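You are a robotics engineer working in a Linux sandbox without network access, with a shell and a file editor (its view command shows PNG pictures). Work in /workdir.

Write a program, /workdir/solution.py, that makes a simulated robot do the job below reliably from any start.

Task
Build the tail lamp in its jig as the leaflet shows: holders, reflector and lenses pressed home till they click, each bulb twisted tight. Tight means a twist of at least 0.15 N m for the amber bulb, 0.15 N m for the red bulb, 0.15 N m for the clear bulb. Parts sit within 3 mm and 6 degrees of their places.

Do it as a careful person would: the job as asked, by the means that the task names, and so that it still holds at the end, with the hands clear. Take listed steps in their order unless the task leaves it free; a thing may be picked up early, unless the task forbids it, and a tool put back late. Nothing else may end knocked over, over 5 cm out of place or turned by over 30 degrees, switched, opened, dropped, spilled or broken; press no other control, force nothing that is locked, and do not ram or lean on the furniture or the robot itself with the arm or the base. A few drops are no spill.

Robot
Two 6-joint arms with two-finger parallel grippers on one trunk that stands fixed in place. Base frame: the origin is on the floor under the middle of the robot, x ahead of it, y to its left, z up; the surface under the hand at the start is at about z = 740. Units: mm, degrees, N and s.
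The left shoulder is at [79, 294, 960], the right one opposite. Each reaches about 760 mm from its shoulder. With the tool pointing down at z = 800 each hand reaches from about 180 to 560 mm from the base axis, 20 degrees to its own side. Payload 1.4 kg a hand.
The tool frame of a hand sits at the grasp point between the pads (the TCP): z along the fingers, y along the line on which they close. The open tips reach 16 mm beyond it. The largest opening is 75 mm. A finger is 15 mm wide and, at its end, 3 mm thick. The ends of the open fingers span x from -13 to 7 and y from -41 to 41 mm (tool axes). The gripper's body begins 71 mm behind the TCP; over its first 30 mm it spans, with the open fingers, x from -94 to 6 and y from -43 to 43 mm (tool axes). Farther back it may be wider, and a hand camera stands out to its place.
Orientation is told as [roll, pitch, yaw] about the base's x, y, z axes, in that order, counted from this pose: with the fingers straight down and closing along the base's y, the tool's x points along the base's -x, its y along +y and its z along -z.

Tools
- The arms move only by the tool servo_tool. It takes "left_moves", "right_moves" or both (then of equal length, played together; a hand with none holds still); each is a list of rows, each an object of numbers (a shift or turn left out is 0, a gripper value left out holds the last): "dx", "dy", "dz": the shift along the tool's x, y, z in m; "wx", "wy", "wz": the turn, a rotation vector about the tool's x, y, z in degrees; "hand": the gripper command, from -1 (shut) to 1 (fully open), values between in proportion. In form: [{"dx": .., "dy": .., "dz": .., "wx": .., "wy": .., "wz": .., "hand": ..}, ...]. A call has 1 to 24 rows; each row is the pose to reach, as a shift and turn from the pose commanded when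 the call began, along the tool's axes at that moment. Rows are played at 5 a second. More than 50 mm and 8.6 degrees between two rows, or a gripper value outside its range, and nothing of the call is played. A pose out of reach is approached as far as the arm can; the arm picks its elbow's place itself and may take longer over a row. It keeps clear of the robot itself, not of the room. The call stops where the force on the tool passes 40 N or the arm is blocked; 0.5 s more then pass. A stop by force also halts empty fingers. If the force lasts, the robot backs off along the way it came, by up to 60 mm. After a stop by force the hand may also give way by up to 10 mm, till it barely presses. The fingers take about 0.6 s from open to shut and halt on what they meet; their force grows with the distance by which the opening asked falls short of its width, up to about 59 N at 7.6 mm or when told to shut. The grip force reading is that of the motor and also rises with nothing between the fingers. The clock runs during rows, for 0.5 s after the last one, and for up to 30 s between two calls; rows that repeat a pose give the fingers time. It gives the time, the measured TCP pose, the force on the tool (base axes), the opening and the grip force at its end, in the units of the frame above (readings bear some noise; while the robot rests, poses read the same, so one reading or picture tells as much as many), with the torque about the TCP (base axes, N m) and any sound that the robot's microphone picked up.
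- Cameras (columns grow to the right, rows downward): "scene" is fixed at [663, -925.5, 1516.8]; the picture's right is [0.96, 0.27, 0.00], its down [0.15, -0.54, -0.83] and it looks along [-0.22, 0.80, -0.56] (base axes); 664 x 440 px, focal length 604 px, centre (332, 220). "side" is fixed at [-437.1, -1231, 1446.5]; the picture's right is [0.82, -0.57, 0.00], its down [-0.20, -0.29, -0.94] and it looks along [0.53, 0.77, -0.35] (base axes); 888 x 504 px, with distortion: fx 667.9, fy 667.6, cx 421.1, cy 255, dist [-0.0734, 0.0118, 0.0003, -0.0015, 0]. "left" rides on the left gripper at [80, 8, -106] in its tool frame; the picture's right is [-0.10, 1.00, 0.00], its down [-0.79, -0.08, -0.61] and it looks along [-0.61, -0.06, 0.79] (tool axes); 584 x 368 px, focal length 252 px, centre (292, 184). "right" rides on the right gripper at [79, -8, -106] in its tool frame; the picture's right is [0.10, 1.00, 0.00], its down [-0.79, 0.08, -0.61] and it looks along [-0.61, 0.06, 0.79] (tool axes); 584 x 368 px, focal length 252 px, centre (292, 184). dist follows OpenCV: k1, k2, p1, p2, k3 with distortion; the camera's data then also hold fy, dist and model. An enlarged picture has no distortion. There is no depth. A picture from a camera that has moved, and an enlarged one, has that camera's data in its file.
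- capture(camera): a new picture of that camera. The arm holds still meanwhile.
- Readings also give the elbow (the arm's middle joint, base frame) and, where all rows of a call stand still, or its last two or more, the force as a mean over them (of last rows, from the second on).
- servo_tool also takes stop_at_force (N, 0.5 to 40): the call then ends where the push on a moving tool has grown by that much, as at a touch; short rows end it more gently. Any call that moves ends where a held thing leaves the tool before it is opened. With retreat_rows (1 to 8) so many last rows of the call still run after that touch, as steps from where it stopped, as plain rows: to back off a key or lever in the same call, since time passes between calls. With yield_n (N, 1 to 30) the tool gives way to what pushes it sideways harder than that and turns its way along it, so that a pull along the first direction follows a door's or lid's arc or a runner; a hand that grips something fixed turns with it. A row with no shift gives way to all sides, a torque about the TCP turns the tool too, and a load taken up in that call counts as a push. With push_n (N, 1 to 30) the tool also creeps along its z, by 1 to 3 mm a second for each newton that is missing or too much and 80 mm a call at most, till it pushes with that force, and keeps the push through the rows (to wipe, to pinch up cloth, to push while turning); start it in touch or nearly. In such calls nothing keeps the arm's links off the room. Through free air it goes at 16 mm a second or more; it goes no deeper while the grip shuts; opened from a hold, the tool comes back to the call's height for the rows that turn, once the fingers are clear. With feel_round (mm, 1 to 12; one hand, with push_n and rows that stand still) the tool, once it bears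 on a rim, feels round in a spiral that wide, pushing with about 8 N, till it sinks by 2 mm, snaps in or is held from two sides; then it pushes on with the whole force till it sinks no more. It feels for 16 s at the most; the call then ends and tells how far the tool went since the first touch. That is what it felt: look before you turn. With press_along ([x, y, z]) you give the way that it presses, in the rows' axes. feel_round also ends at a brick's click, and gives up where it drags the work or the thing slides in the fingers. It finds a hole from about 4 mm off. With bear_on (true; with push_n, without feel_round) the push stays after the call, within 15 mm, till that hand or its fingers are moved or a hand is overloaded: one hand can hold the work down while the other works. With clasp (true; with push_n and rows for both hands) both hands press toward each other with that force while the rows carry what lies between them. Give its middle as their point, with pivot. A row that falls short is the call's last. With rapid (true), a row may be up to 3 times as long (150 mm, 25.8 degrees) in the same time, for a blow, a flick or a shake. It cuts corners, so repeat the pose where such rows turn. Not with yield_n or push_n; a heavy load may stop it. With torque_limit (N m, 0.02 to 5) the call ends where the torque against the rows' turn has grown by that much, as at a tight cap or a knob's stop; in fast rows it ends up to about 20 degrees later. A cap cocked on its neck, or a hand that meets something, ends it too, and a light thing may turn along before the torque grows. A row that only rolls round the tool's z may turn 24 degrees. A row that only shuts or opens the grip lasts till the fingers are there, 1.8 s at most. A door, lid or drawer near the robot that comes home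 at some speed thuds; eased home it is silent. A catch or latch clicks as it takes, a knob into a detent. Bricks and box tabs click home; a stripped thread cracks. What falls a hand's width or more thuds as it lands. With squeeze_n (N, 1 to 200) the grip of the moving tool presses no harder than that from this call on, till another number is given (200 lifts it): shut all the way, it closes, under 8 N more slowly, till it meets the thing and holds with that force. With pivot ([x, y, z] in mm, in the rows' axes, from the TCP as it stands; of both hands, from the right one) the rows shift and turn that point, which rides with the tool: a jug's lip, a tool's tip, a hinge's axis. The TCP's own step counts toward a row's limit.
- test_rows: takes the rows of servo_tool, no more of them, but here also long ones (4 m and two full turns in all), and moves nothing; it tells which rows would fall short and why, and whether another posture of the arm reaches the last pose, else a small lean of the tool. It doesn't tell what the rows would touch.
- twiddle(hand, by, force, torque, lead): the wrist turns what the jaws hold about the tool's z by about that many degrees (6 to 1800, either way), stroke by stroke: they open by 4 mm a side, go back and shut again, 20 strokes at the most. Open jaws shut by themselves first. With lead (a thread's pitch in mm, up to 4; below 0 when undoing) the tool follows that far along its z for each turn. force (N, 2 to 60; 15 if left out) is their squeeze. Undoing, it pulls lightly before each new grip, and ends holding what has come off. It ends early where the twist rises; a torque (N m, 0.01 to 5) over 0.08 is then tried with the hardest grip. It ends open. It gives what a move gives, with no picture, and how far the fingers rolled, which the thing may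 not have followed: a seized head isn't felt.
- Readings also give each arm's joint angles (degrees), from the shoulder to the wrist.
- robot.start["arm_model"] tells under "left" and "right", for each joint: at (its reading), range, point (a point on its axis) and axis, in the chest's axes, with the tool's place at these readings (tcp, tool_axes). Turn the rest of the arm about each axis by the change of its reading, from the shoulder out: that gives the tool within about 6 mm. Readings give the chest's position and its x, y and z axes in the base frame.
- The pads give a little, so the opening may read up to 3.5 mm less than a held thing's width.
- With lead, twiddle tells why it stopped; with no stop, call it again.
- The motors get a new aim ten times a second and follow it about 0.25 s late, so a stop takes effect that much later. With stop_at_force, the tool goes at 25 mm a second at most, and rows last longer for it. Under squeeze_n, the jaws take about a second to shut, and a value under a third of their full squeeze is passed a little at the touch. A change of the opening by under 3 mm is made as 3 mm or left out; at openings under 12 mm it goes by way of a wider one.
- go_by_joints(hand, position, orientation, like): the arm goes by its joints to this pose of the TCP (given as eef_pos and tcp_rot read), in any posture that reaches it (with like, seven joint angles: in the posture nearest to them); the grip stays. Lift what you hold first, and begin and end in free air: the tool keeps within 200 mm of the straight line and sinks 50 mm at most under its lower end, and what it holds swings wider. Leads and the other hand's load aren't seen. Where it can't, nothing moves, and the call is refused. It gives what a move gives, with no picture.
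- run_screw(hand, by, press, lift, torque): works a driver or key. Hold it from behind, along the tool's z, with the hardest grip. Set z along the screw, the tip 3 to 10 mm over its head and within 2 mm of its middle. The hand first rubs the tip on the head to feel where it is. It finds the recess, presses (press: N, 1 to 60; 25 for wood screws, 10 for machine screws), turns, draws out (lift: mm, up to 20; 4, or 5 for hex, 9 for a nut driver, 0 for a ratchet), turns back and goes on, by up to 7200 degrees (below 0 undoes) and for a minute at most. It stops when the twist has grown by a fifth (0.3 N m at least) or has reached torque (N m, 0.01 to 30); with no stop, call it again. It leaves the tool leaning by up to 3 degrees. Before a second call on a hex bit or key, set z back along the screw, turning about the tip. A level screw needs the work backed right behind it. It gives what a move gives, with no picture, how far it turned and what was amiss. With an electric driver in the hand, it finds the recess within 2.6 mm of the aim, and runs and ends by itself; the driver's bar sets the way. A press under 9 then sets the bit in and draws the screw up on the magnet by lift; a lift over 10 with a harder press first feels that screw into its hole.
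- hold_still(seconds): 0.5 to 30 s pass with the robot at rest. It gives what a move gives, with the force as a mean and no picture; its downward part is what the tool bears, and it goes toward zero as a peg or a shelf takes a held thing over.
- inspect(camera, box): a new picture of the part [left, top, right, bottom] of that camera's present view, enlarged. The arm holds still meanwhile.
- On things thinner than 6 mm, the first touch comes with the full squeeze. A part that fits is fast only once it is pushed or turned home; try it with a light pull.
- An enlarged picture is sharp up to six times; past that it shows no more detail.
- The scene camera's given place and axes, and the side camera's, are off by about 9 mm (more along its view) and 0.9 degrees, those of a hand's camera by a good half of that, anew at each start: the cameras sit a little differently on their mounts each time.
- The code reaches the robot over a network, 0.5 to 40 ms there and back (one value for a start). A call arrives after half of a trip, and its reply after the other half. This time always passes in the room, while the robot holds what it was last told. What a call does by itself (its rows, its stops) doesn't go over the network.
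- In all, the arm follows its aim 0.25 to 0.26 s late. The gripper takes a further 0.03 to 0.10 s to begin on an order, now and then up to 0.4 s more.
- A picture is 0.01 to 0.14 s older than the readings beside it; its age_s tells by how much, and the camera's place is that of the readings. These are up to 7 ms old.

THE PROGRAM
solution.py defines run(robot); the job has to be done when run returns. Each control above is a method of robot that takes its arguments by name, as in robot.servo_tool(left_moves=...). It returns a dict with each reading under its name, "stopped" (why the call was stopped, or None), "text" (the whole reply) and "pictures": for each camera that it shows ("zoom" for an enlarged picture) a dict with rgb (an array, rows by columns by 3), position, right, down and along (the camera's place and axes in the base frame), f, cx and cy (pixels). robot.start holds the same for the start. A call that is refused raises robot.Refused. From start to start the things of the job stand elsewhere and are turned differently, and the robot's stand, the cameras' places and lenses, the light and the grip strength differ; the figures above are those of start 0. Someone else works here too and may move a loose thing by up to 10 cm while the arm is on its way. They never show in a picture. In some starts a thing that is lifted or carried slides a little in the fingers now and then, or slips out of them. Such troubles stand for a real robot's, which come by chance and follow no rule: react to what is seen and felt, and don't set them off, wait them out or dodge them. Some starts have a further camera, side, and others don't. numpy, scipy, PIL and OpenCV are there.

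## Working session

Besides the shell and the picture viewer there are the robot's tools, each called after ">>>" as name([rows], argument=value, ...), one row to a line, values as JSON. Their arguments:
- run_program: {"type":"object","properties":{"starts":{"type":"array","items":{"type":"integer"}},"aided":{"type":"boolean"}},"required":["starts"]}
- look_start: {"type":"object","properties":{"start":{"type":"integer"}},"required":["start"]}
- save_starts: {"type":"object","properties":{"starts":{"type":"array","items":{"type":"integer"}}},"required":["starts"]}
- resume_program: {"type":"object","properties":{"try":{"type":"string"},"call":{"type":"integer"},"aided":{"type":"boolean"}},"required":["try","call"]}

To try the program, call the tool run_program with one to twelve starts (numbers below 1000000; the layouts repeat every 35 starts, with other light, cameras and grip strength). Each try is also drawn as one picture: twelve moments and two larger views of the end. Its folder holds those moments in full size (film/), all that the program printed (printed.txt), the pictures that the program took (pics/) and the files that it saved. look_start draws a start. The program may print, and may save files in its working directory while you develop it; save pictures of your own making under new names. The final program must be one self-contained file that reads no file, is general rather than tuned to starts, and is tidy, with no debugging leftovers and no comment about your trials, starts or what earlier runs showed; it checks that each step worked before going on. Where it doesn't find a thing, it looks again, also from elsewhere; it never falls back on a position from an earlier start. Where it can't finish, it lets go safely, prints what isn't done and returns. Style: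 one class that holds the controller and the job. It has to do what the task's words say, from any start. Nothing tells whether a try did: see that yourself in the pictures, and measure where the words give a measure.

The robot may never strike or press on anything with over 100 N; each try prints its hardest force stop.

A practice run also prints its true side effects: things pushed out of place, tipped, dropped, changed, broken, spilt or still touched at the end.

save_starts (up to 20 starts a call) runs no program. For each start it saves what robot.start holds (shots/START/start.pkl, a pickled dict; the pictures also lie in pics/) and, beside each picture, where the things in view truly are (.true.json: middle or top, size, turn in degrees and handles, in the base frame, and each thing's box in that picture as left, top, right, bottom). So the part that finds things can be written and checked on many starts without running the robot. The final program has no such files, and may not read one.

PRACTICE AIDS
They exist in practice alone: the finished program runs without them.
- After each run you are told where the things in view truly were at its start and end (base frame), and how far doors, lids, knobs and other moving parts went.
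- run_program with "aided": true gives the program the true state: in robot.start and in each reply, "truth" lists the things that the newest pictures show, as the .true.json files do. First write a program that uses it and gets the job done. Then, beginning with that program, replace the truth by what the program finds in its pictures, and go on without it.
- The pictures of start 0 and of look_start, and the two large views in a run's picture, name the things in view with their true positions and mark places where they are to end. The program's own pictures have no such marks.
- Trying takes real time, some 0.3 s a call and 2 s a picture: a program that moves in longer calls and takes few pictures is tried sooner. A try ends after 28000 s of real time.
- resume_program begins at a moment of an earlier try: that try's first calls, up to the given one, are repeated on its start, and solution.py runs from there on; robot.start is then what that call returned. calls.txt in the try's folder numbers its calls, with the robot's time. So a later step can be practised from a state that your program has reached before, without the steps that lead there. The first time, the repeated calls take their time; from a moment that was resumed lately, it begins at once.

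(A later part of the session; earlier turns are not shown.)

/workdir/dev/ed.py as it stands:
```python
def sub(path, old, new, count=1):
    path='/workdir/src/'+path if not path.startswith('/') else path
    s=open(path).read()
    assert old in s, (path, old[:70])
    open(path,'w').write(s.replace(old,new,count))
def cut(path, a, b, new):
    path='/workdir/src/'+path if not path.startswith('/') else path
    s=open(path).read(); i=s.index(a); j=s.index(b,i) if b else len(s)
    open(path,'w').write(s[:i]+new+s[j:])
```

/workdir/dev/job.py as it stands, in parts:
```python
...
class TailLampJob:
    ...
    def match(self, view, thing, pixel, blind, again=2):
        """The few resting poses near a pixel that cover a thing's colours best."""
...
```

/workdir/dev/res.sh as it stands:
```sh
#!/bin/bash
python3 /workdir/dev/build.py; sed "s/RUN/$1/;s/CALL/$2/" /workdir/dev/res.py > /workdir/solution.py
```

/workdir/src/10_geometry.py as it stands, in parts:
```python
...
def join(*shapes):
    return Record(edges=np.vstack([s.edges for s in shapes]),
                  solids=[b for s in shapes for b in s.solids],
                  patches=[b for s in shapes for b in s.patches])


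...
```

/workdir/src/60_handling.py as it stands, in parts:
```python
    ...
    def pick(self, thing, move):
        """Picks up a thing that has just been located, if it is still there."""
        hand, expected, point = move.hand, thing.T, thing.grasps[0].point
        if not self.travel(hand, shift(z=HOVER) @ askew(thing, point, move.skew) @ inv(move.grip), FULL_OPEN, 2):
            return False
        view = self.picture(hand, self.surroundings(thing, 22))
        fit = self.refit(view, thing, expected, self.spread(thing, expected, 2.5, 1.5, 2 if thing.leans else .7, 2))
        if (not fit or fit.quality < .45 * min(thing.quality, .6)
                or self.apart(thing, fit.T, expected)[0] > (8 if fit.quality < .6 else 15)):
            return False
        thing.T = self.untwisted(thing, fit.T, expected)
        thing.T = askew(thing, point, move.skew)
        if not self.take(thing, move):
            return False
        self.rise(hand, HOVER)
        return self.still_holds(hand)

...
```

```bash
cd /workdir; cat src/50_survey.py; cat src/45_plan.py
```

```text
    # ------------------------------------------------------------ the survey

    def jig_sightings(self, hand):
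        return sum(s.of_jig and s.hand == hand for s in self.sightings)

    def note_jig(self, view, T, reach):
        """Fits the jig near a pose and takes that into the calibration, unless the view has given a better fit."""
        fit = fit_edges(view, self.jig.shape, T, self.spread(self.jig, T, 10, 10, 4, 4), reach, view.mask)
        if fit and fit.found > max(view.found, .55) and fit.count > 100:
            if self.jig.T is None:
                self.jig.T = fit.T
            self.note(view, fit, (.4, .4, .4, .15, .15, .15), True)

    def sight_jig(self, views):
        """Looks for the jig in the best of these views."""
        fit = self.find(self.jig, views, slack=6, tries=3)
        if fit and fit.quality > .3:
            self.note_jig(fit.view, fit.T, 5)

    def overlook(self, hand):
        """Views from high above that cover an arm's side of the bench, each time from other places."""
        s, views, aside = SIDE[hand], [], (0, 1, -1)[self.rounds[hand] % 3]
        self.rounds[hand] += 1
        for x, y, yaw, pitch in ((270, 330, 0, 0), (430, 330, 0, -2), (405, 80, -15, -8), (280, 40, -15, 0)):
            axes = about(2, s * (yaw - 15 * aside)) @ about(1, pitch) @ DOWN
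            self.travel(hand, pose((x, s * (y + 40 * aside), 960), axes), 0, 2)
            views.append(self.picture(hand))
        return views

    def get_bearings(self, hand):
        """Calibrates an arm and gives its views of the bench."""
        s, views = SIDE[hand], self.overlook(hand)
        self.balance(views[1])
        self.sight_jig(views)
        if self.jig.T is None:
            return views
        for view in views:
            self.place_view(view)
        if self.things["leaflet"].T is None:
            self.find_leaflet(views)
        for distance, yaw, pitch, roll in ((330, 0, 15, 0), (290, 45, 10, 0), (250, 10, -15, 20),
                                           (240, -10, 20, -20), (290, -50, 0, 0), (210, -10, 0, 0)):
            view = self.look(hand, self.jig.T[:3, 3], distance, None, s * yaw, pitch, s * roll)
            self.sight_jig([view])
            views.append(view)
        for view in 2 * views[::-1]:
            self.place_view(view)
            off = self.lamp_shift(view)
            if off is not None:
                self.note_jig(view, off @ self.jig.T, 3)
        return views

    def survey(self):
        """Calibrates both arms and finds all things.  Tells whether it found the jig."""
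        views = []
        for hand in SIDE:
            self.sight_fingers(self.make_view(hand, self.robot.start["pictures"][hand], self.width(hand)))
        for hand in 3 * list(SIDE):
            if self.jig_sightings(hand) < 4:
                views += self.get_bearings(hand)
        if self.jig.T is None:
            return False
        for view in views:
            self.place_view(view)
        self.find_leaflet(views)
        for thing in self.things.values():
            if thing.kind not in ("jig", "leaflet"):
                self.accept(thing, self.find(thing, views, slack=2), .1)
        return True

    @staticmethod
    def accept(thing, fit, least):
        """Takes a fit as a thing's pose if it is good enough.

        Turns that don't show are left out, and a thing that all but rests is taken to rest."""
        if not fit or fit.quality < least:
            return False
        axes = fit.T[:3, :3]
        if not thing.symmetry:
            x, y, z = axes[:, 2]
            axes = about(2, np.degrees(np.arctan2(y, x))) @ about(1, angle_between((x, y, z), (0, 0, 1)))
        up = max((rest[2, :3] for rest in thing.rests), key=lambda up: up @ axes[2])
        thing.leans = angle_between(up, axes[2]) > (3 if thing.grasps else 15)
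        level = step(np.r_[0, 0, 0, np.degrees(np.cross(up, axes[2])) * (not thing.leans)])
        thing.T, thing.quality = pose(apply(fit.T, thing.middle), axes) @ level @ shift(*-thing.middle), fit.quality
        if not thing.grasps:
            thing.T[2, 3] = BENCH_Z
        return True

    def surroundings(self, thing, by):
        return middle_of(thing) + (thing.radius + by) * np.vstack([np.eye(3)[:2], -np.eye(3)[:2], (0, 0, .4), (0, 0, -.4)])

    def examine(self, thing, view):
        """The best fit of a thing near its last place, resting or leaning."""
        fit = self.find(thing, [view], thing.T, tries=3)
        if fit and fit.quality < .6:
            leaning = self.find(thing, [view], fit.T, slack=8, tries=2)
            if leaning and leaning.quality > 1.15 * fit.quality:
                fit = leaning
        return self.which_way_up(thing, view, fit) if fit and thing.kind == "lens" else fit

    def sign_of_lie(self, view, lens, T):
        """Over 1 where a view shows that a lens lies at T: by its rings or, upside down, by the bench seen through it."""
        facing = abs(unit(apply(T, lens.middle) - view.T[:3, 3]) @ T[:3, 2])
        sign = (facing > .25) * ring_strength(view, T) / (.24 if abs(T[2, 2]) > .7 else .15)
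        if T[2, 2] < -.7:
            bore = covered(view, T, rect(22, 22, 0)) & covered(view, T, rect(22, 22, LENS_TOP)) & ~view.mask
            if bore.sum() > 100:
                sign = max(sign, 1.2 - self.colour_map(view, lens.colour)[bore].mean())
        return sign

    def which_way_up(self, lens, view, fit):
        """A lens is all but a cube, so its top has to be told apart.  Failing that, the fit of one that fell is poor."""
        middle = shift(*lens.middle)
        lies = fit.T @ middle @ pose(axes=Rotation.create_group("O").as_matrix()) @ inv(middle)
        lies = [T for T in lies if any(rest[2, :3] @ T[2, :3] > .7 for rest in lens.all_rests)]
        signs = [self.sign_of_lie(view, lens, T) for T in lies]
        if max(signs) < 1.5 and fit.quality > .2:
            close = self.picture(view.hand, apply(fit.T, lens.corners), 1.3)
            signs = [self.sign_of_lie(close, lens, T) for T in lies]
        T, sure = lies[np.argmax(signs)], max(signs) > 1 and fit.quality > .2
        if T[:3, 2] @ fit.T[:3, 2] < .5 and (sure or lens.rests is lens.all_rests):
            lens.rests = lens.all_rests
            fit = self.find(lens, [view], T, slack=3, tries=0)
        if fit and not sure and lens.rests is lens.all_rests:
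            fit.quality = min(fit.quality, .3)
        return fit

    def locate(self, thing):
        """Finds a thing and its neighbours in a close look; searches the bench if it has gone.

        A poor fit will do at last, but never on the lamp, where the hand could take something else for it.
        Further looks at a lens are slanting ones, which show its rings also where it lies on its side."""
        for attempt in range(6):
            if attempt > 2:
                thing.rests = thing.all_rests
            if thing.T is None and not self.search(thing):
                return False
            hand, spot = self.plan(thing).hand, middle_of(thing)
            radial = np.degrees(np.arctan2(*(spot - self.shoulder[hand])[1::-1]))
            view = self.look(hand, spot, max(185, 2.1 * thing.radius), self.surroundings(thing, 45),
                             radial + (0, 0, 45, -45, 80, -80)[attempt],
                             -18 if attempt and thing.kind == "lens" else 10, opening=FULL_OPEN)
            fit = self.examine(thing, view)
            on_lamp = fit and self.support(thing, apply(fit.T, thing.middle)) > BENCH_Z + BOARD_TOP + 5
            if self.accept(thing, fit, .45 if on_lamp else .35 if attempt < 3 else .2):
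                if norm(middle_of(thing) - spot) < 35:
                    for other in self.loose():
                        if other is not thing and other.T is not None and norm(middle_of(other) - spot) < 75:
                            self.accept(other, self.find(other, [view], other.T, tries=2), .4)
                    return True
            elif not self.accept(thing, self.find(thing, [self.picture(hand)], thing.T, slack=2), .15) or attempt == 3:
                thing.T = None if attempt % 2 else thing.T
        return False

    def search(self, thing):
        """Looks over the whole bench for a thing."""
        views = []
        for hand in SIDE:
            views += self.overlook(hand)
            if self.accept(thing, self.find(thing, views, slack=2), .4):
                return True
        return self.accept(thing, self.find(thing, views, slack=4, tries=10), .1)

    # ------------------------------------------------------------ planning

    def tool_costs(self, hand, T, width, relief):
        """How awkward it is to come down to the tool poses T with the jaws round so wide a thing."""
        cost = np.full(T.shape[:-2], 999.)
        fit = (T[..., 2, 2] < -.42) & (np.abs(T[..., 2, 1]) < .3)
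        margin = np.minimum(self.margin(hand, T[fit]), self.margin(hand, shift(z=HOVER) @ T[fit]))
        fit[fit] = margin > -1
        T, margin, opening = T[fit], margin[margin > -1], min(width + 2 * JAW_GAP, FULL_OPEN)
        if len(T):
            points = hand_points(opening)
            fingers, body = apply(T, points[points[:, 2] > -30]), apply(T, points[points[:, 2] < -30])
            cost[fit] = (2 * ramp(margin, 16, 4) + 20 * ramp(margin, 4, -1)
                         + (angle_between(T[:, :3, 2], (0, 0, -1)) / 30) ** 2 + 15 * np.abs(T[:, 2, 1])
                         + sum(weight * ramp(self.above(relief[by], fingers), 1, -4)
                               for by, weight in ((0, 25), (2, 6), (4, 2), (8, 1)))
                         + 25 * ramp(self.above(relief[4], body), 6, -4)
                         + 6 * ramp(self.body_room(hand, T, opening, relief), 14, -20)
                         + sum(3 * (norm(T[:, :2, 3] - F[:2, 3], axis=1) < 25) * ramp(norm(T[:, :3, :3] - F[:3, :3], axis=(1, 2)), 1.2, 0)
                               for F in self.failed))
        return cost

    def grasp_costs(self, thing, places, relief):
        """For each place of a thing and each pair of hand and grasp, the least cost and its tool pose."""
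        costs, poses = [], []
        for hand in SIDE:
            for grasp in thing.grasps:
                T = places[:, None] @ grasp.poses
                cost = self.tool_costs(hand, T, grasp.width, relief) + grasp.cost
                costs.append(cost.min(1))
                poses.append(T[np.arange(len(T)), cost.argmin(1)])
        return np.stack(costs, 1), np.stack(poses, 1)

    def free_places(self, thing, relief):
        """Resting poses of a thing on the open bench, each well apart from the other things."""
        nearest = max(250, self.jig.T[0, 3] + BENCH_Y[0] + 45)
        x, y = np.meshgrid(np.arange(nearest, 621, 15.), self.jig.T[1, 3] + np.arange(-330, 331, 15.))
        spots = np.c_[x.ravel(), y.ravel(), np.full(x.size, BENCH_Z)]
        bench = chart(apply(self.jig.T, [(x, y, 0) for x in BENCH_X for y in BENCH_Y]))
        clear = cv2.distanceTransform(bench * (relief[0] < BENCH_Z + 1), cv2.DIST_L2, 5) * CELL
        for spot in self.taken:
            spots = spots[norm(spots - spot, axis=1) > 45]
        turns = np.concatenate([turn(2, np.arange(0, 360 / thing.symmetry if thing.symmetry else 1, 15)
                                     if rest[2, 2] > .9 else np.arange(0, 360, 20)) @ rest for rest in thing.rests[:3]])
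        places = pose(spots)[:, None] @ turns
        room = under(clear, apply(places, thing.shape.edges[::len(thing.shape.edges) // 60, :3])).min(-1)
        merit = np.minimum(room.max(1), 60) - norm(spots[:, :2] - (400, 0), axis=1) / 15
        chosen = []
        while len(chosen) < 9 and merit.max() > -15:
            k = merit.argmax()
            chosen.append(places[k][room[k] > min(22, room[k].max() - 4)])
            merit[norm(spots - spots[k], axis=1) < 75] = -99
        return np.concatenate(chosen)

    def plan(self, thing):
        """The next move of a thing on the easiest way to its seat; a thing in the way goes aside.

        A thing that is hard to take may be taken askew, which the closing jaws put right, and set down nearer."""
        relief, ways = self.relief(thing), [(hand, grasp) for hand in SIDE for grasp in thing.grasps]
        skews = FITS[thing.kind].skew * np.array([0, -.5, .5, -1, 1])
        sunk = self.support(thing, middle_of(thing)) - apply(thing.T, thing.corners)[:, 2].min()
        lies = shift(z=np.clip(sunk, 0, 4)) @ askew(thing, thing.grasps[0].point, skews)
        takes, tools = self.grasp_costs(thing, lies, relief)
        takes += np.where(skews, 6 + np.abs(skews) / 4, 0)[:, None]
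        if self.holder_of(thing):
            takes[:] = [0 if self.held[hand] is thing and grasp is thing.grasp else 999 for hand, grasp in ways]
        seat = self.seat(thing)
        (seating,), (seat_tools,) = self.grasp_costs(thing, seat[None], self.relief(*self.loose()) if thing.aside else relief)
        seating += [grasp.seating * (thing.errand is None) for _, grasp in ways]
        best, lie = (takes[0] + seating).argmin(), 0
        cost, place, release = (takes[0] + seating)[best] + 999 * thing.aside, seat, seat_tools[best]
        regrasp = REGRASP * max(thing.moves, 1)
        if cost > regrasp + 3:
            places = self.free_places(thing, relief)
            there, poses = self.grasp_costs(thing, places, relief)
            onward = seating
            for _ in range(3):
                by_bench = there + regrasp + (there + onward).min(1)[:, None]
                onward = np.minimum(seating, by_bench.min(0))
            total = takes.min(0) + by_bench
            k, way = np.unravel_index(total.argmin(), total.shape)
            if total[k, way] < cost:
                best, lie, cost, place, release = way, takes[:, way].argmin(), total[k, way], places[k], poses[k, way]
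        hand, grasp = ways[best]
        if cost > AWKWARD and self.holder_of(thing):
            return self.anyhow(thing, places[:, :3, 3])
        if cost > HOPELESS:
            hand = min(SIDE, key=lambda hand: norm(middle_of(thing) - self.shoulder[hand]))
        grip = inv(grasp.poses[0]) if self.holder_of(thing) else inv(tools[lie, best]) @ lies[lie]
        return Record(hand=hand, grasp=grasp, grip=grip, skew=skews[lie], release=release, cost=cost, final=place is seat)

    def anyhow(self, thing, spots):
        """The move that puts a held thing on the bench as it hangs, where no resting pose can be reached."""
        hand = self.holder_of(thing)
        T = (pose(spots)[:, None] @ pose(axes=about(2, np.arange(-90, 91, 30)) @ DOWN)).reshape(-1, 4, 4)
        T[:, 2, 3] += BENCH_Z - apply(T @ thing.grip, thing.corners)[..., 2].min(1)
        release = T[self.tool_costs(hand, T, thing.width, self.relief()).argmin()]
        return Record(hand=hand, grasp=thing.grasp, grip=thing.grip, release=release, cost=AWKWARD, final=False)

    def holder_of(self, thing):
        """The hand that holds a thing, if any."""
        return next((hand for hand in SIDE if self.held[hand] is thing), None)

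    def loose(self):
        return [t for t in self.things.values() if t.grasps and not t.home]

    @staticmethod
    def place_in_housing(part):
        if part.kind == "reflector":
            return shift(REFLECTOR_X, 0, DECK)
        colours = HOLDER_COLOURS if part.kind == "holder" else LAMP_COLOURS
        height = {"holder": DECK - FLANGE, "bulb": DECK - FLANGE + HOLDER_TOP - BORE, "lens": DECK}[part.kind]
        return shift(SOCKET_X[colours.index(part.name.split()[0])], 0, height)

    def seat(self, thing):
        """Where a thing is to end, or to go first on an errand."""
        if thing.errand is not None:
            return thing.errand
        if thing is self.housing:
            return self.jig.T.copy()
        return (self.housing.T if self.housing.home else self.jig.T) @ self.place_in_housing(thing)
```

```bash
cd /workdir; cat dev/pc.py; ls runs/061_start2117/pics | sed -n 1,12p; python3 dev/pc.py 061 3 0.8 597 603 606 613 619 622; cat src/30_sight.py
```

```text
import sys,glob,os,re
sys.path.insert(0,'/workdir/dev')
from mont import mont
def pics(run):
    d=glob.glob(f'/workdir/runs/{run}*')[0]
    calls=[int(l.split()[0]) for l in open(d+'/calls.txt') if re.search('inspect|capture',l) and l.split()[0].isdigit()]
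    files=sorted((f for f in glob.glob(d+'/pics/*.png') if not os.path.basename(f).startswith('000')),key=lambda f:int(os.path.basename(f).split('_')[0]))
    return calls,files
if __name__=='__main__':
    c,f=pics(sys.argv[1]); print(len(c),len(f),c[:8],[os.path.basename(x) for x in f[:8]],c[-3:],[os.path.basename(x) for x in f[-3:]])
    m=dict(zip(c[-len(f):],f)); ns=[int(a) for a in sys.argv[4:]]
    mont([m[n] for n in ns],int(sys.argv[2]),float(sys.argv[3]),labels=[str(n) for n in ns])
1003_zoom.json
1003_zoom.png
1004_zoom.json
1004_zoom.png
1009_zoom.json
1009_zoom.png
1012_zoom.json
1012_zoom.png
1013_zoom.json
1013_zoom.png
1014_left.json
1014_left.png
540 427 [5, 8, 11, 14, 17, 20, 23, 26] ['647_zoom.png', '650_zoom.png', '651_zoom.png', '657_zoom.png', '660_zoom.png', '661_zoom.png', '662_left.png', '667_zoom.png'] [1754, 1759, 1763] ['1827_zoom.png', '1832_zoom.png', '1836_zoom.png']

    # ------------------------------------------------------------ finding things

    def colour_map(self, view, colour):
        """How surely each pixel has a colour, from 0 to 1."""
        if not view.colours:
            log = np.log((view.smooth + 5) / self.tint[view.hand]).astype(np.float32)
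            view.colours[None] = (log[..., 0] - log[..., 1], log[..., 2] - log[..., 1], log.mean(2))
        if colour not in view.colours:
            inside = [np.minimum(value - low, high - value) / soft + .5
                      for value, (low, high), soft in zip(view.colours[None], COLOURS[colour], (.04, .04, .25))]
            view.colours[colour] = np.clip(np.minimum.reduce(inside), 0, 1)
        return view.colours[colour]

    def balance(self, view):
        """Takes the bench top's colour from a picture that shows mostly the bench."""
        seen = view.smooth[~view.mask] + 5
        seen = seen[seen.sum(1) > np.percentile(seen.sum(1), 35)]
        self.tint[view.hand] = np.median(seen, axis=0)
        view.colours.clear()

    def known(self, *but):
        return [t for t in self.things.values()
                if t.T is not None and all(t is not other for other in but + tuple(self.held.values()))]

    def support(self, thing, spot):
        """The height of what a thing at this spot stands on."""
        height = BENCH_Z
        if thing.kind not in ("jig", "board", "leaflet"):
            for other in self.known(thing):
                if other.kind in ("jig", "board", "housing"):
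                    base = other.shape.solids[0].corners
                    if (np.abs(apply(inv(other.T), np.r_[spot[:2], other.T[2, 3]])[:2]) < base.max(0)[:2]).all():
                        height = max(height, apply(other.T, base)[:, 2].max())
        return height

    def on_bench(self, spot):
        """Whether a spot lies over the bench, and near enough to be of use."""
        x, y, _ = apply(inv(self.jig.T), spot)
        return (BENCH_X[0] < x < BENCH_X[1] and BENCH_Y[0] - 30 < y < BENCH_Y[1]
                and any(norm((spot - shoulder)[:2]) < TOO_FAR for shoulder in self.shoulder.values()))

    def blind(self, view, thing):
        """The pixels that tell nothing about a thing: the hand, other things and all but the bench."""
        out = view.mask.copy()
        if thing is not self.jig:
            out |= ~covered(view, self.jig.T, [(x, y, z) for x in np.linspace(*BENCH_X, 25)
                                               for y in np.linspace(*BENCH_Y, 25) for z in (-JIG_TOP, 30)])
        for other in self.known(thing):
            if other.kind == "leaflet":
                out |= grown(covered(view, other.T, other.shape.edges[:, :3]), int(view.f / 40))
            elif apply(inv(view.T) @ other.T, other.corners)[:, 2].min() > 20:
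                for colour, area in painted(view, other, other.T).items():
                    if colour not in ("brown", "wood", "black") or alike(colour, thing.colour):
                        out |= grown(area, int(1.5 + view.f / 250))
        return out

    def blobs(self, view, thing, blind):
        """Patches of a thing's colour as (promise, pixel), the likeliest first."""
        colours = [thing.colour] + ["black"] * (thing.kind == "reflector" and thing.rests is thing.all_rests)
        found = ((np.max([self.colour_map(view, colour) for colour in colours], 0) > .5) & ~blind).astype(np.uint8)
        found = cv2.morphologyEx(found, cv2.MORPH_OPEN, np.ones((3, 3), np.uint8))
        found = cv2.morphologyEx(found, cv2.MORPH_CLOSE, np.ones((5, 5), np.uint8))
        _, _, stats, centres = cv2.connectedComponentsWithStats(found)
        out = []
        for k in np.argsort(-stats[1:, cv2.CC_STAT_AREA])[:10] + 1:
            spot = on_plane(view, centres[k], BENCH_Z + thing.rests[0][2, 3] + thing.middle[2])
            outline = pixels(view, shift(*spot[:2], BENCH_Z) @ thing.rests[0], thing.corners)
            ratio = stats[k, cv2.CC_STAT_AREA] / max(cv2.contourArea(cv2.convexHull(outline.astype(np.float32))), 1)
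            distance = norm(spot - view.T[:3, 3])
            if ratio > .1 and distance < 900:
                out.append((min(ratio / .7, 1, 1.5 / ratio) / (distance + 300), centres[k]))
        return sorted(out, key=lambda blob: -blob[0])

    def match(self, view, thing, pixel, blind, again=2):
        """The few resting poses near a pixel that cover a thing's colours best."""
        height = apply(thing.rests[0], thing.middle)[2]
        floor = self.support(thing, on_plane(view, pixel, BENCH_Z + 5 + height))
        spot = on_plane(view, pixel, floor + height)
        scale = 24 * apply(inv(view.T), spot)[2] / (thing.radius * view.f)
        warp = np.c_[scale * np.eye(2), 56 - scale * np.asarray(pixel)]
        small = Record(T=view.T, f=view.f * scale, centre=(view.centre - pixel) * scale + 38, size=np.array([76, 76]))
        evidence, tried = {}, []
        for colour in {p.colour for p in thing.shape.patches} & set(COLOURS):
            vote = ((2 * self.colour_map(view, colour) - .9) * ~blind).astype(np.float32)
            evidence[colour] = cv2.warpAffine(cv2.GaussianBlur(vote, (0, 0), max(.4 / scale, .3)), warp, (112, 112))
        for r, rest in enumerate(thing.rests):
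            upright = abs(rest[2, 2]) > .9
            span = 360 if not upright else 360 / thing.symmetry if thing.symmetry else 1
            for yaw in np.arange(0, span, 15 if thing.radius < 60 else 6):
                T = shift(*spot[:2], floor) @ turn(2, yaw) @ rest
                score = sum(cv2.matchTemplate(evidence[colour], area.astype(np.float32), cv2.TM_CCORR)
                            for colour, area in painted(small, thing, T).items() if colour in evidence)
                _, best, _, corner = cv2.minMaxLoc(score)
                moved = on_plane(view, pixel + (np.array(corner) - 18) / scale, spot[2])
                tried.append((best, r, shift(*(moved - spot)) @ T))
        tried.sort(key=lambda entry: -entry[0])
        chosen = [tried[0][1:]]
        for score, r, T in tried:
            same = [other for k, other in chosen if k == r]
            if score > .75 * tried[0][0] and len(same) < 3 and all(self.apart(thing, T, U)[1] > 40 for U in same):
                chosen.append((r, T))
        better = pixels(view, chosen[0][1], thing.middle)
        if again and norm(better - pixel) * scale > (2 if thing.radius > 60 else 8):
            return self.match(view, thing, better, blind, again - 1)
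        return [T for _, T in chosen]

    @staticmethod
    def apart(thing, A, B):
        """The distance and the angle between two poses of a thing, but for turns that don't show."""
        distance = norm(apply(A, thing.middle) - apply(B, thing.middle))
        if not thing.symmetry:
            return distance, angle_between(A[:3, 2], B[:3, 2])
        return distance, min(norm(between(A @ turn(2, 360 * k / thing.symmetry), B)[3:])
                             for k in range(thing.symmetry))

    @staticmethod
    def spread(thing, T, across, up, tilt, yaw):
        """The covariance of a thing's pose from deviations of its middle in the base's axes."""
        J = carried(pose(thing.middle, T[:3, :3].T))
        return J @ np.diag(np.square([across, across, up, tilt, tilt, yaw])) @ J.T

    def agreement(self, view, thing, T, blind):
        """How well the colours agree with a thing at T, from 0 to 1, and how much of it shows."""
        X = apply(inv(view.T) @ T, thing.corners)
        outline = project(view, X).astype(np.float32)
        size = max(cv2.contourArea(cv2.convexHull(outline)), 1)
        rim = int(np.sqrt(size) / 7) + 2
        low, high = np.clip([outline.min(0) - rim, outline.max(0) + rim + 1], 0, view.size).astype(int)
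        if X[:, 2].min() < 20 or (high - low).min() < 4:
            return 0., 0.
        window = np.s_[low[1]:high[1], low[0]:high[0]]
        areas = painted(Record(T=view.T, f=view.f, centre=view.centre - low, size=high - low), thing, T)
        whole, open_ = np.logical_or.reduce(list(areas.values())), ~blind[window]
        right = sum((self.colour_map(view, colour)[window] if colour in COLOURS else area)[area & open_].sum()
                    for colour, area in areas.items())
        spilt = self.colour_map(view, thing.colour)[window][grown(whole, rim) & ~grown(whole, 1) & open_].sum()
        shown = (whole & open_).sum()
        return right / (shown + spilt + 1), min(shown / size, 1.)

    def settle(self, view, thing, T, slack=1.):
        """Fits a thing that rests at about T."""
        depth = max(apply(inv(view.T) @ T, thing.middle)[2], 50)
        T = shift(z=self.support(thing, apply(T, thing.middle)) - apply(T, thing.corners)[:, 2].min()) @ T
        return fit_edges(view, thing.shape, T, self.spread(thing, T, 15, slack, slack, 15),
                         max(thing.radius / 14, 3.5) * view.f / depth, view.mask)

    def find(self, thing, views, near=None, slack=1., tries=5):
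        """The fit of a thing that agrees best with these views, if need be within 120 mm of a pose."""
        blinds, fits = [self.blind(view, thing) for view in views], []
        spot = None if near is None else apply(near, thing.middle)
        blobs = [(promise, k, pixel) for k, view in enumerate(views)
                 for promise, pixel in self.blobs(view, thing, blinds[k])
                 if near is None or norm(on_plane(view, pixel, spot[2]) - spot) < 120 + thing.radius]
        guesses = [(k, T) for _, k, pixel in sorted(blobs, key=lambda blob: -blob[0])[:tries]
                   for T in self.match(views[k], thing, pixel, blinds[k])]
        for k, T in guesses + [(0, near)] * (near is not None):
            fit = self.settle(views[k], thing, T, slack)
            if fit and (not thing.grasps or self.on_bench(apply(fit.T, thing.middle))):
                colour, shown = np.array([self.agreement(v, thing, fit.T, b) for v, b in zip(views, blinds)]).T
                fit.colour, fit.view = colour @ shown / max(shown.sum(), .7), views[k]
                fit.quality = fit.colour * fit.found
                fits.append(fit)
        return max(fits, key=lambda fit: fit.quality * np.sqrt(fit.hits.sum()), default=None)

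    def find_leaflet(self, views):
        """Finds the leaflet's lower edge, beyond the jig, in a plan of the bench made from the views."""
        leaflet, edge = self.things["leaflet"], np.inf
        slope = leaflet.corners[:, 2].max() / leaflet.corners[:, 1].max()
        x, y = np.meshgrid(np.arange(-480, 481, 4.), np.arange(20, 441, 4.))
        strip = np.full((17, 121), -1, np.float32)
        strip[9:, 8:-8] = 1
        frames = [self.jig.T @ shift(z=-JIG_TOP) @ turn(2, yaw) for yaw in range(-24, 25, 2)]
        for _ in range(2):
            tried = []
            for frame in frames:
                votes = np.zeros(x.shape, np.float32)
                for view in views:
                    X = apply(inv(view.T) @ frame, np.stack([x, y, slope * np.clip(y - edge, 0, 40)], -1))
                    vote = ((2 * self.colour_map(view, "white") - 1) * ~view.mask).astype(np.float32)
                    votes += cv2.remap(vote, project(view, X).astype(np.float32), None, cv2.INTER_LINEAR) * (X[..., 2] > 50)
                _, score, _, (i, j) = cv2.minMaxLoc(cv2.matchTemplate(np.clip(votes, -1, 1), strip, cv2.TM_CCORR))
                tried.append((score, x[0, i + 60], y[j + 9, 0] - 2, frame))
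            score, middle, edge, frame = max(tried, key=lambda entry: entry[0])
            frames = [frame]
        if score > .35 * strip.size:
            leaflet.T = frame @ shift(middle, edge)

    # ------------------------------------------------------------ calibration

    def sight_fingers(self, view):
        """Notes where the camera sees its own fingers."""
        hand = view.hand
        tool, J = view.T @ inv(camera_mount(hand)), carried(camera_mount(hand))
        cov, nothing = J @ np.diag(np.square(MOUNT_SPREAD)) @ J.T, np.zeros_like(view.mask)
        starts = [view.T @ shift(x, y, z) @ inv(camera_mount(hand))
                  for x in (-5, 5) for y in (-5, 5) for z in (-10, 0, 10)]
        fits = [fit_edges(view, finger_shape(view.width), tool, cov, view.f / 22, nothing, T) for T in starts]
        fit = max(filter(None, fits), key=lambda fit: fit.found, default=None)
        if fit and fit.found > .5:
            self.note(view, fit, (.6, .6, .6, .5, .5, .5), False)

    def note(self, view, fit, noise, of_jig):
        """Keeps a view's sighting of the jig or the fingers for the calibration, in place of an earlier one."""
        cov = inv(fit.information + 1e-6 * np.eye(6)) + np.diag(np.square(noise))
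        self.sightings = [s for s in self.sightings if s.joints is not view.joints]
        self.sightings.append(Record(hand=view.hand, joints=view.joints, seen=inv(view.T) @ fit.T, of_jig=of_jig,
                                     weight=np.linalg.cholesky(inv(cov)).T))
        view.found = fit.found
        self.calibrate()
        self.place_view(view)

    def calibrate(self):
        """Solves for both arms' joint offsets and shifts, their cameras' seats and the jig's place."""
        def arm(hand, x):
            """Fifteen unknowns make an arm; it is nearly true at a usual pose before its shoulder."""
            shoulder = self.shoulder[hand]
            usual = pose(shoulder + (280, 0, -100), DOWN)
            bent = arm_links(hand, shoulder, arm_joints(hand, shoulder, usual) + x[..., :6])[0]
            return x[..., :6], x[..., 12:] + (usual - bent)[..., :3, 3], camera_mount(hand) @ step(x[..., 6:12])

        def jig_at(x):
            return shift(z=BENCH_Z + JIG_TOP) @ step(x[..., [0, 1, 0, 0, 0, 2]] * (1, 1, 0, 0, 0, 1))

        def misses(X):
            out = [X[:, :30] / np.tile(np.r_[JOINT_SPREAD, MOUNT_SPREAD, 3, 3, 3], 2), (X[:, 30:] - x[30:]) / 200]
            for k, hand in enumerate(SIDE):
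                joints, offset, mount = arm(hand, X[:, 15 * k:15 * k + 15])
                for s in (s for s in self.sightings if s.hand == hand):
                    tool = arm_links(hand, self.shoulder[hand] + offset, s.joints + joints)[0]
                    miss = between(mount @ s.seen, inv(tool) @ jig_at(X[:, 30:]) if s.of_jig else np.eye(4)) @ s.weight.T
                    out.append(miss / (1 + miss[0] @ miss[0] / 40) ** .5)
            return np.hstack(out)

        jig = np.eye(4) if self.jig.T is None else self.jig.T
        x = np.r_[self.solved, jig[:2, 3], np.degrees(np.arctan2(jig[1, 0], jig[0, 0]))]
        for _ in range(20):
            m = misses(x + np.vstack([np.zeros(33), 1e-4 * np.eye(33)]))
            change = np.linalg.lstsq((m[1:] - m[0]).T / 1e-4, -m[0], rcond=None)[0]
            x = x + change
            if np.abs(change).max() < .02:
                break
        self.solved = x[:30]
        for k, hand in enumerate(SIDE):
            self.joint_offset[hand], self.arm_offset[hand], self.mount[hand] = arm(hand, x[15 * k:15 * k + 15])
        if self.jig.T is not None:
            self.jig.T = jig_at(x[30:])
```

View /tmp/m.png

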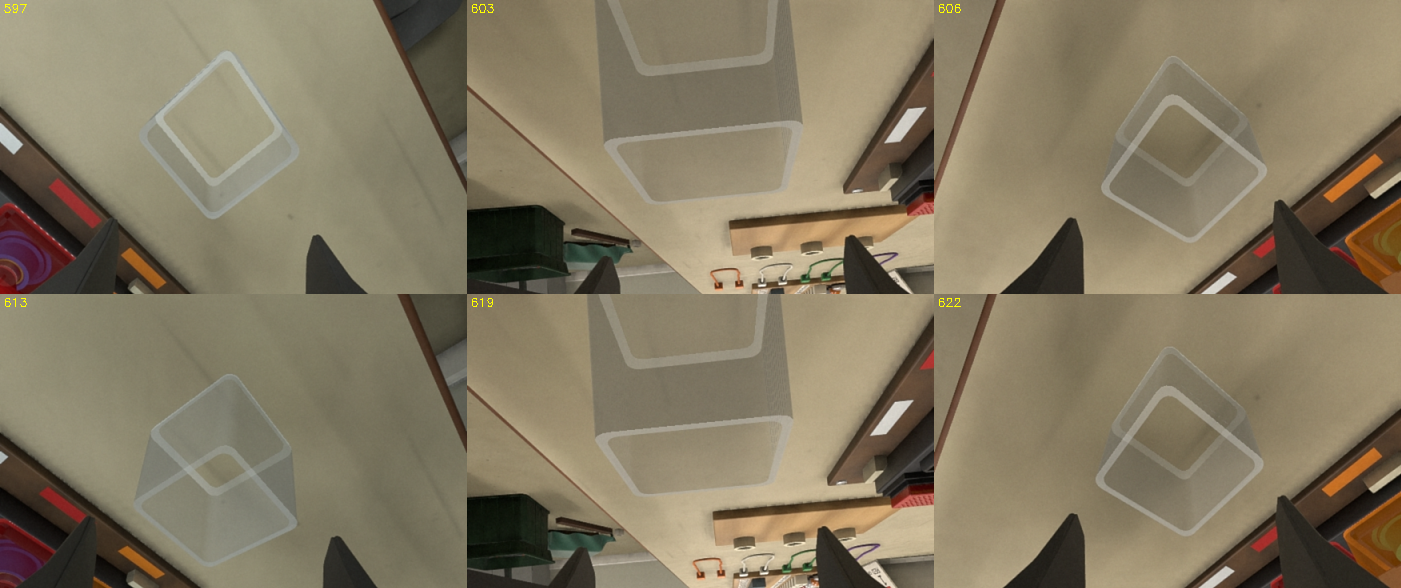

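```bash
cd /workdir; cat > /tmp/scan.py <<'E'
import re,glob,numpy as np
rows=[]
for f in sorted(glob.glob('runs/0[3-6]*/log.txt')):
    L=open(f).read().splitlines()
    for i,l in enumerate(L):
        m=re.match(r' refit (.*?) q([\d.]+) found([\d.]+) col([\d.]+) n(\d+) d\[(.*?)\].*#(\d+) true\[(.*?)\].*mine\[(.*?)\]',l)
        if m and i and 'pick' in ' '.join(x for x in L[i+1:i+14] if x.startswith('=')):
            t=np.array(eval('['+m[8]+']'));mine=np.array(m[9].split(),float)
            rows.append((f[5:-8],m[1],float(m[2]),float(m[3]),float(m[4]),int(m[5]),np.linalg.norm(t-mine),m[7]))
print(len(rows))
for r in rows:
    if r[2]<.35 and not r[0].startswith('061'): print(r[0],r[1],r[2:6],round(r[6],1),r[7])
E
python3 /tmp/scan.py | head -80; sed -n 1,140p src/15_things.py
```

```text
1240
031_start3 clear bulb (0.11, 0.19, 0.58, 149) 7.4 536
031_start3 red lens (0.29, 0.4, 0.71, 275) 10.2 667
038_start12 yellow holder (0.3, 0.62, 0.49, 260) 3.0 430
038_start12 yellow holder (0.03, 0.19, 0.14, 259) 2.2 454
038_start12 yellow holder (0.02, 0.17, 0.1, 259) 2.4 462
038_start12 yellow holder (0.02, 0.17, 0.09, 259) 2.4 470
038_start12 yellow holder (0.01, 0.16, 0.08, 259) 3.0 481
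038_start12 yellow holder (0.01, 0.16, 0.07, 259) 2.9 489
038_start12 yellow holder (0.01, 0.16, 0.09, 259) 2.5 497
038_start12 yellow holder (0.02, 0.18, 0.13, 259) 2.7 505
038_start12 yellow holder (0.03, 0.2, 0.16, 261) 2.0 513
038_start12 yellow holder (0.01, 0.16, 0.08, 259) 2.6 521
038_start12 yellow holder (0.02, 0.17, 0.12, 259) 2.6 529
038_start12 yellow holder (0.02, 0.17, 0.12, 259) 2.2 537
038_start12 yellow holder (0.03, 0.19, 0.14, 259) 2.5 545
038_start12 yellow holder (0.03, 0.2, 0.15, 261) 2.4 553
038_start12 yellow holder (0.03, 0.19, 0.15, 259) 2.4 564
038_start12 yellow holder (0.02, 0.18, 0.12, 259) 3.0 572
038_start12 yellow holder (0.03, 0.19, 0.16, 259) 2.3 580
038_start12 yellow holder (0.03, 0.19, 0.15, 259) 2.4 588
038_start12 yellow holder (0.02, 0.17, 0.12, 259) 2.6 596
038_start12 yellow holder (0.02, 0.17, 0.11, 259) 2.6 604
038_start12 yellow holder (0.01, 0.16, 0.09, 259) 2.6 612
038_start12 yellow holder (0.02, 0.17, 0.09, 259) 2.7 620
038_start12 yellow holder (0.02, 0.17, 0.11, 259) 2.5 628
038_start12 yellow holder (0.02, 0.18, 0.12, 259) 2.7 636
038_start12 yellow holder (0.03, 0.19, 0.15, 259) 2.3 647
038_start12 yellow holder (0.01, 0.16, 0.09, 259) 2.8 655
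038_start12 yellow holder (0.02, 0.18, 0.13, 259) 2.7 663
038_start12 yellow holder (0.02, 0.17, 0.11, 259) 2.5 671
038_start12 yellow holder (0.02, 0.17, 0.12, 259) 2.3 679
038_start12 yellow holder (0.02, 0.17, 0.12, 259) 2.5 687
038_start12 yellow holder (0.02, 0.18, 0.13, 259) 2.3 695
038_start12 yellow holder (0.02, 0.17, 0.11, 259) 2.6 703
038_start12 yellow holder (0.02, 0.17, 0.1, 259) 2.7 711
038_start12 yellow holder (0.03, 0.2, 0.18, 259) 2.8 719
038_start12 yellow holder (0.03, 0.19, 0.16, 259) 2.3 730
038_start12 yellow holder (0.02, 0.17, 0.09, 259) 2.7 738
038_start12 yellow holder (0.02, 0.17, 0.1, 259) 2.3 746
038_start12 yellow holder (0.03, 0.2, 0.18, 259) 2.2 754
038_start12 yellow holder (0.03, 0.19, 0.14, 261) 2.2 762
038_start12 yellow holder (0.03, 0.19, 0.14, 259) 2.5 770
038_start12 yellow holder (0.02, 0.17, 0.1, 259) 2.6 778
038_start12 yellow holder (0.01, 0.16, 0.09, 259) 2.8 786
038_start12 yellow holder (0.02, 0.17, 0.09, 259) 2.8 794
038_start12 yellow holder (0.01, 0.16, 0.09, 259) 2.7 802
038_start12 yellow holder (0.02, 0.17, 0.11, 259) 2.8 813
038_start12 yellow holder (0.03, 0.19, 0.14, 259) 2.2 821
038_start12 yellow holder (0.02, 0.18, 0.13, 259) 2.6 829
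038_start12 yellow holder (0.02, 0.17, 0.12, 259) 2.7 837
038_start12 yellow holder (0.02, 0.17, 0.1, 259) 2.8 845
038_start12 yellow holder (0.03, 0.19, 0.14, 259) 2.4 853
038_start12 yellow holder (0.02, 0.17, 0.09, 259) 2.4 861
038_start12 yellow holder (0.02, 0.17, 0.12, 259) 2.7 869
038_start12 yellow holder (0.02, 0.18, 0.13, 259) 2.8 877
038_start12 yellow holder (0.02, 0.18, 0.12, 259) 2.6 885
038_start17 amber bulb (0.08, 0.23, 0.36, 162) 9.6 90
038_start17 housing (0.02, 0.1, 0.24, 718) 75.8 132
038_start18 housing (0.04, 0.11, 0.32, 634) 67.0 72
043_start25 amber lens (0.01, 0.03, 0.19, 256) 58.5 1241
043_start63 yellow holder (0.0, 0.02, 0.17, 141) 80.7 210
053_start191 reflector (0.33, 0.98, 0.33, 255) 2.4 474


# ---------------------------------------------------------------- colours and things

# Ranges of log(red / green), log(blue / green) and log(brightness), all against the bench top.
COLOURS = {
    "brown": ((.12, .55), (-.4, .15), (-2.2, -.45)),
    "black": ((-.2, .1), (-.05, .5), (-4, -.7)),
    "wood": ((.1, .4), (-.6, -.12), (-1, .4)),
    "white": ((-.15, .05), (.07, .4), (-.6, 1)),
    "pale": ((-.15, .1), (-.15, .3), (-.5, 1)),
    "green": ((-2, -.25), (-1.2, .1), (-2.5, .5)),
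    "blue": ((-2, -.15), (.35, 2), (-2.5, .5)),
    "yellow": ((0, .3), (-4, -.62), (-2, .6)),
    "amber": ((.33, .8), (-4, -.62), (-2, .6)),
    "red": ((.58, 3), (-.25, .6), (-2.5, .5)),
    "clear": ((-.2, .04), (.06, .3), (-.65, 1)),
    "metal": ((-.2, .1), (.03, .3), (-1, 1)),
    "amber glass": ((.09, .65), (-1.6, -.085), (-1.3, .6)),
    "red glass": ((.1, 1.6), (-.09, .2), (-1.6, .5)),
    "clear glass": ((-.2, .02), (.03, .3), (-.7, 1)),
}


# How the parts go in, in the leaflet's order: the heights over its seat at which a part clears its neighbours,
# clears the rim and catches, its play to the sides, the gap that the jaws have room to open by, the most that
# it is pressed with, and by how many degrees it may lie askew between the open jaws.
FITS = {"housing": Record(hover=40, entry=11, catch=0, play=3.6, gap=JAW_GAP, press=0, skew=0),
        "holder": Record(hover=40, entry=12, catch=6, play=3.2, gap=2.6, press=27, skew=24),
        "bulb": Record(hover=40, entry=12, catch=0, play=2.4, gap=JAW_GAP, press=0, skew=26),
        "reflector": Record(hover=34, entry=4, catch=1, play=2, gap=3, press=33, skew=24),
        "lens": Record(hover=72, entry=6, catch=1, play=2, gap=3, press=33, skew=14)}


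def alike(one, other):
    """Whether two colours can be taken for each other."""
    return all(a[0] < b[1] - .05 and b[0] < a[1] - .05 for a, b in zip(COLOURS[one], COLOURS[other]))


def make_thing(kind, colour, shape, symmetry, tilts=(0,), falls=()):
    """symmetry tells in how many turns about its z it looks the same; 0 stands for round.

    It rests at one of the tilts, or after a fall at one of the falls."""
    corners = np.vstack([body.corners for body in shape.solids])
    middle = (corners.min(0) + corners.max(0)) / 2
    rests = []
    for tilt in tilts + falls:
        T = turn(1, tilt) @ shift(*-middle)
        rests.append(shift(z=-apply(T, corners)[:, 2].min()) @ T)
    return Record(kind=kind, colour=colour, shape=shape, symmetry=symmetry, rests=rests[:len(tilts)], all_rests=rests,
                  corners=corners, middle=middle, radius=norm(corners - middle, axis=1).max(),
                  T=None, errand=None, home=False, snapped=False, aside=False, tries=0, moves=0, missed=0)


def make_grasps(thing, hold, width, leans, floor=-np.inf, cost=0., seats=True):
    """The ways to grip a thing.  Each has the tool's poses in the thing's axes for all turns that don't show.

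    The hold's origin comes between the pads, which close along its y.  Coming from above, the fingers
    stay higher on the thing than floor.  A grasp is worse for seating where the hand's camera sees a
    bulb's base hidden behind its globe."""
    turns = turn(2, np.linspace(0, 360, thing.symmetry or 24, endpoint=False))
    point, grasps = hold[:3, 3] * (1 if thing.symmetry == 1 else (0, 0, 1)), []
    for lean in leans:
        G = hold @ turn(1, lean) @ pose(axes=DOWN) @ shift(*-PAD)
        if abs(lean) < 75:
            G = shift(z=max(floor - apply(G, hand_points(width)[:36])[:, 2].min(), 0)) @ G
        grasps.append(Record(poses=turns @ G, point=point, width=width, lean=lean,
                             cost=cost + (thing.kind in ("reflector", "lens")) * (lean / 30) ** 2 * seats,
                             seating=4 * (thing.kind == "bulb" and lean > 12) if seats else 999))
    return grasps


def list_things():
    things = {"jig": make_thing("jig", "brown", jig_shape(), 1),
              "leaflet": make_thing("leaflet", "white", leaflet_shape(), 1),
              "board": make_thing("board", "wood", board_shape(), 1),
              "housing": make_thing("housing", "black", housing_shape(), 1)}
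    for colour in LAMP_COLOURS:
        things[colour + " lens"] = make_thing("lens", colour + " glass", lens_shape(colour), 4, falls=(90, 180))
    for colour in HOLDER_COLOURS:
        things[colour + " holder"] = make_thing("holder", colour, holder_shape(colour), 0, (0, 101.6, 73.1, 88), (180,))
    things["reflector"] = make_thing("reflector", "red", reflector_shape(), 2, falls=(90, 180))
    for colour in LAMP_COLOURS:
        things[colour + " bulb"] = make_thing("bulb", colour, bulb_shape(colour), 0, (81,))
    # The holds that can't seat a part serve to bring it nearer (by a socket's walls, by the ends, by the upper
    # edge) or to turn it right way up after a fall.
    overturning = (-180, -132, -120, -90, 90, 120, 132)
    holds = {"housing": [(shift(x, 0, 10) @ turn(2, spin), 57.6, range(-36, 37, 12), 2.5, abs(x) / 30)
                         for x in (0, -30, 30) for spin in (0, 180)]
                        + [(shift(x, 0, 20) @ turn(2, spin), 47.5, (-54, -48, -36), DECK - .5, 6, False)
                           for x in SOCKET_X[1:] for spin in (90, -90)],
             "holder": [(shift(z=25), 25.6, range(-72, 73, 6), 19),
                        (shift(z=25), 29.5, range(-114, -77, 6), 19, 0, False),
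                        (shift(z=17), 31, [*range(-150, -119, 6), *range(78, 127, 6)], 19, 0, False)]
                       + [(shift(z=15) @ turn(0, s), HOLDER_TOP, [0], -np.inf, 5, False) for s in (90, -90)],
             "bulb": [(shift(z=GLOBE_Z), 2 * GLOBE_R, range(-132, 133, 6))]
                     + [(shift(z=23.5) @ turn(0, s) @ shift(z=3), 47, [0], -np.inf, 5, False) for s in (90, -90)],
             "reflector": [(shift(z=10), 45.6, range(-48, 49, 12), 5.3),
                           (shift(z=10) @ turn(2, 90), 30, range(-48, 49, 12), 5.3, .3),
                           (shift(z=5), 45.6, overturning, -np.inf, 1, False)],
             "lens": [(shift(z=38), 56, range(-48, 49, 12)), (shift(-12, 0, 46), 56, (-60, -54, -48), 0, 3, False),
                      (shift(-19, 0, 49), 56, [-64], 0, 6, False), (shift(z=26), 56, overturning, -np.inf, 1, False)]}
    for name, thing in things.items():
        thing.name = name
        thing.grasps = [grasp for hold in holds.get(thing.kind, ()) for grasp in make_grasps(thing, *hold)]
    return things


def askew(thing, point, degrees):
    """A thing's pose when it is turned on the spot about one of its points."""
    spot = shift(*apply(thing.T, point))
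    return spot @ turn(2, degrees) @ inv(spot) @ thing.T


def middle_of(thing):
    return apply(thing.T, thing.middle)


def painted(view, thing, T):
    """For each of a thing's colours, the pixels that would show it."""
    labels, names, eye = np.zeros(view.size[::-1], np.uint8), [None], apply(inv(T), view.T[:3, 3])
    patches = [p for p in thing.shape.patches if p.colour and (hasattr(p, "planes") or eye[2] > p.corners[0, 2])]
    to_camera = inv(view.T) @ T
    for patch in sorted(patches, key=lambda p: round(p.corners.mean(0) @ T[2, :3], 2)):
        if patch.colour not in names:
            names.append(patch.colour)
        fill(labels, project(view, apply(to_camera, patch.corners)), names.index(patch.colour))
    return {name: labels == k for k, name in enumerate(names) if name}


def covered(view, T, points):
    """The pixels behind the hull of those points that lie before the camera."""
    area, X = np.zeros(view.size[::-1], np.uint8), apply(inv(view.T) @ T, points)
    if (X[:, 2] > 20).any():
        fill(area, project(view, X[X[:, 2] > 20]))
    return area > 0


def grown(mask, by):
    return cv2.dilate(mask.astype(np.uint8), np.ones((2 * by + 1, 2 * by + 1), np.uint8)) > 0
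```

```bash
cd /workdir/dev; cp -r ../src ../src_bak10; python3 - <<'E'
from ed import sub
sub('60_handling.py','''        if (not fit or fit.quality < .45 * min(thing.quality, .6)
''','''        if (not fit or fit.quality < .45 * min(thing.quality, .6) and fit.found < .85
''')
E
./res.sh 059_start2117 594; cat ../solution.py
```

```text
import sys
sys.path.insert(0,'/workdir/dev')
from harness import *
def run(robot):
    j=resumed(robot,'/workdir/runs/059_start2117/st/594.pkl'); Dev.survey=lambda s:True; j.run()
```

>>> resume_program(try="059_start2117", call=594, aided=true)

```text
start 2117: the program ran to its end; ended at 896 s after 66 calls; force stops 0; side effects: none; picture: runs/062_start2117/film.png
truly, at the start (base frame, mm): tail lamp housing middle [354.0, 38.0, 752.0], turned -86.0 degrees; green bulb holder middle [400.0, -171.0, 755.0], turned 169.0 degrees; blue bulb holder middle [306.0, -379.0, 755.0], turned -123.0 degrees; yellow bulb holder middle [516.0, -68.0, 763.0], turned -42.0 degrees; amber bulb middle [561.0, -181.0, 754.0], turned 58.0 degrees; red bulb middle [310.0, -227.0, 751.0], turned 121.0 degrees; clear bulb middle [459.0, -254.0, 755.0], turned 120.0 degrees; red reflector middle [484.0, -447.0, 747.0], turned 151.0 degrees; amber lens middle [547.0, 307.0, 768.0], turned -54.0 degrees; red lens middle [529.0, 208.0, 768.0], turned -29.0 degrees; clear lens middle [445.0, 286.0, 768.0], turned -2.0 degrees; orange lead middle [327.0, -605.0, 743.0]; white lead middle [415.0, -605.0, 743.0]; bulb board middle [443.0, -327.0, 751.0], turned -91.0 degrees; orange plug middle [306.0, -703.0, 747.0], turned -180.0 degrees; orange plug middle [348.0, -703.0, 747.0], turned 180.0 degrees
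truly, at the end (base frame, mm): tail lamp housing middle [500.0, -49.0, 760.0], turned -90.0 degrees; green bulb holder middle [500.0, 37.0, 769.0], turned -103.0 degrees; blue bulb holder middle [500.0, -25.0, 769.0], turned 178.0 degrees; yellow bulb holder middle [500.0, -87.0, 769.0], turned -121.0 degrees; amber bulb middle [500.0, 37.0, 792.0], turned 53.0 degrees; red bulb middle [500.0, -25.0, 792.0], turned 64.0 degrees; clear bulb middle [500.0, -87.0, 792.0], turned 66.0 degrees; red reflector middle [500.0, -143.0, 773.0], turned -90.0 degrees; amber lens middle [500.0, 37.0, 795.0], turned -180.0 degrees; red lens middle [500.0, -25.0, 795.0], turned -90.0 degrees; clear lens middle [500.0, -87.0, 795.0], turned -90.0 degrees; bulb board middle [443.0, -327.0, 751.0], turned -91.0 degrees; orange lead middle [327.0, -605.0, 743.0]; white lead middle [415.0, -605.0, 743.0]; green lead middle [503.0, -605.0, 743.0]
The tail lamp is built.
```

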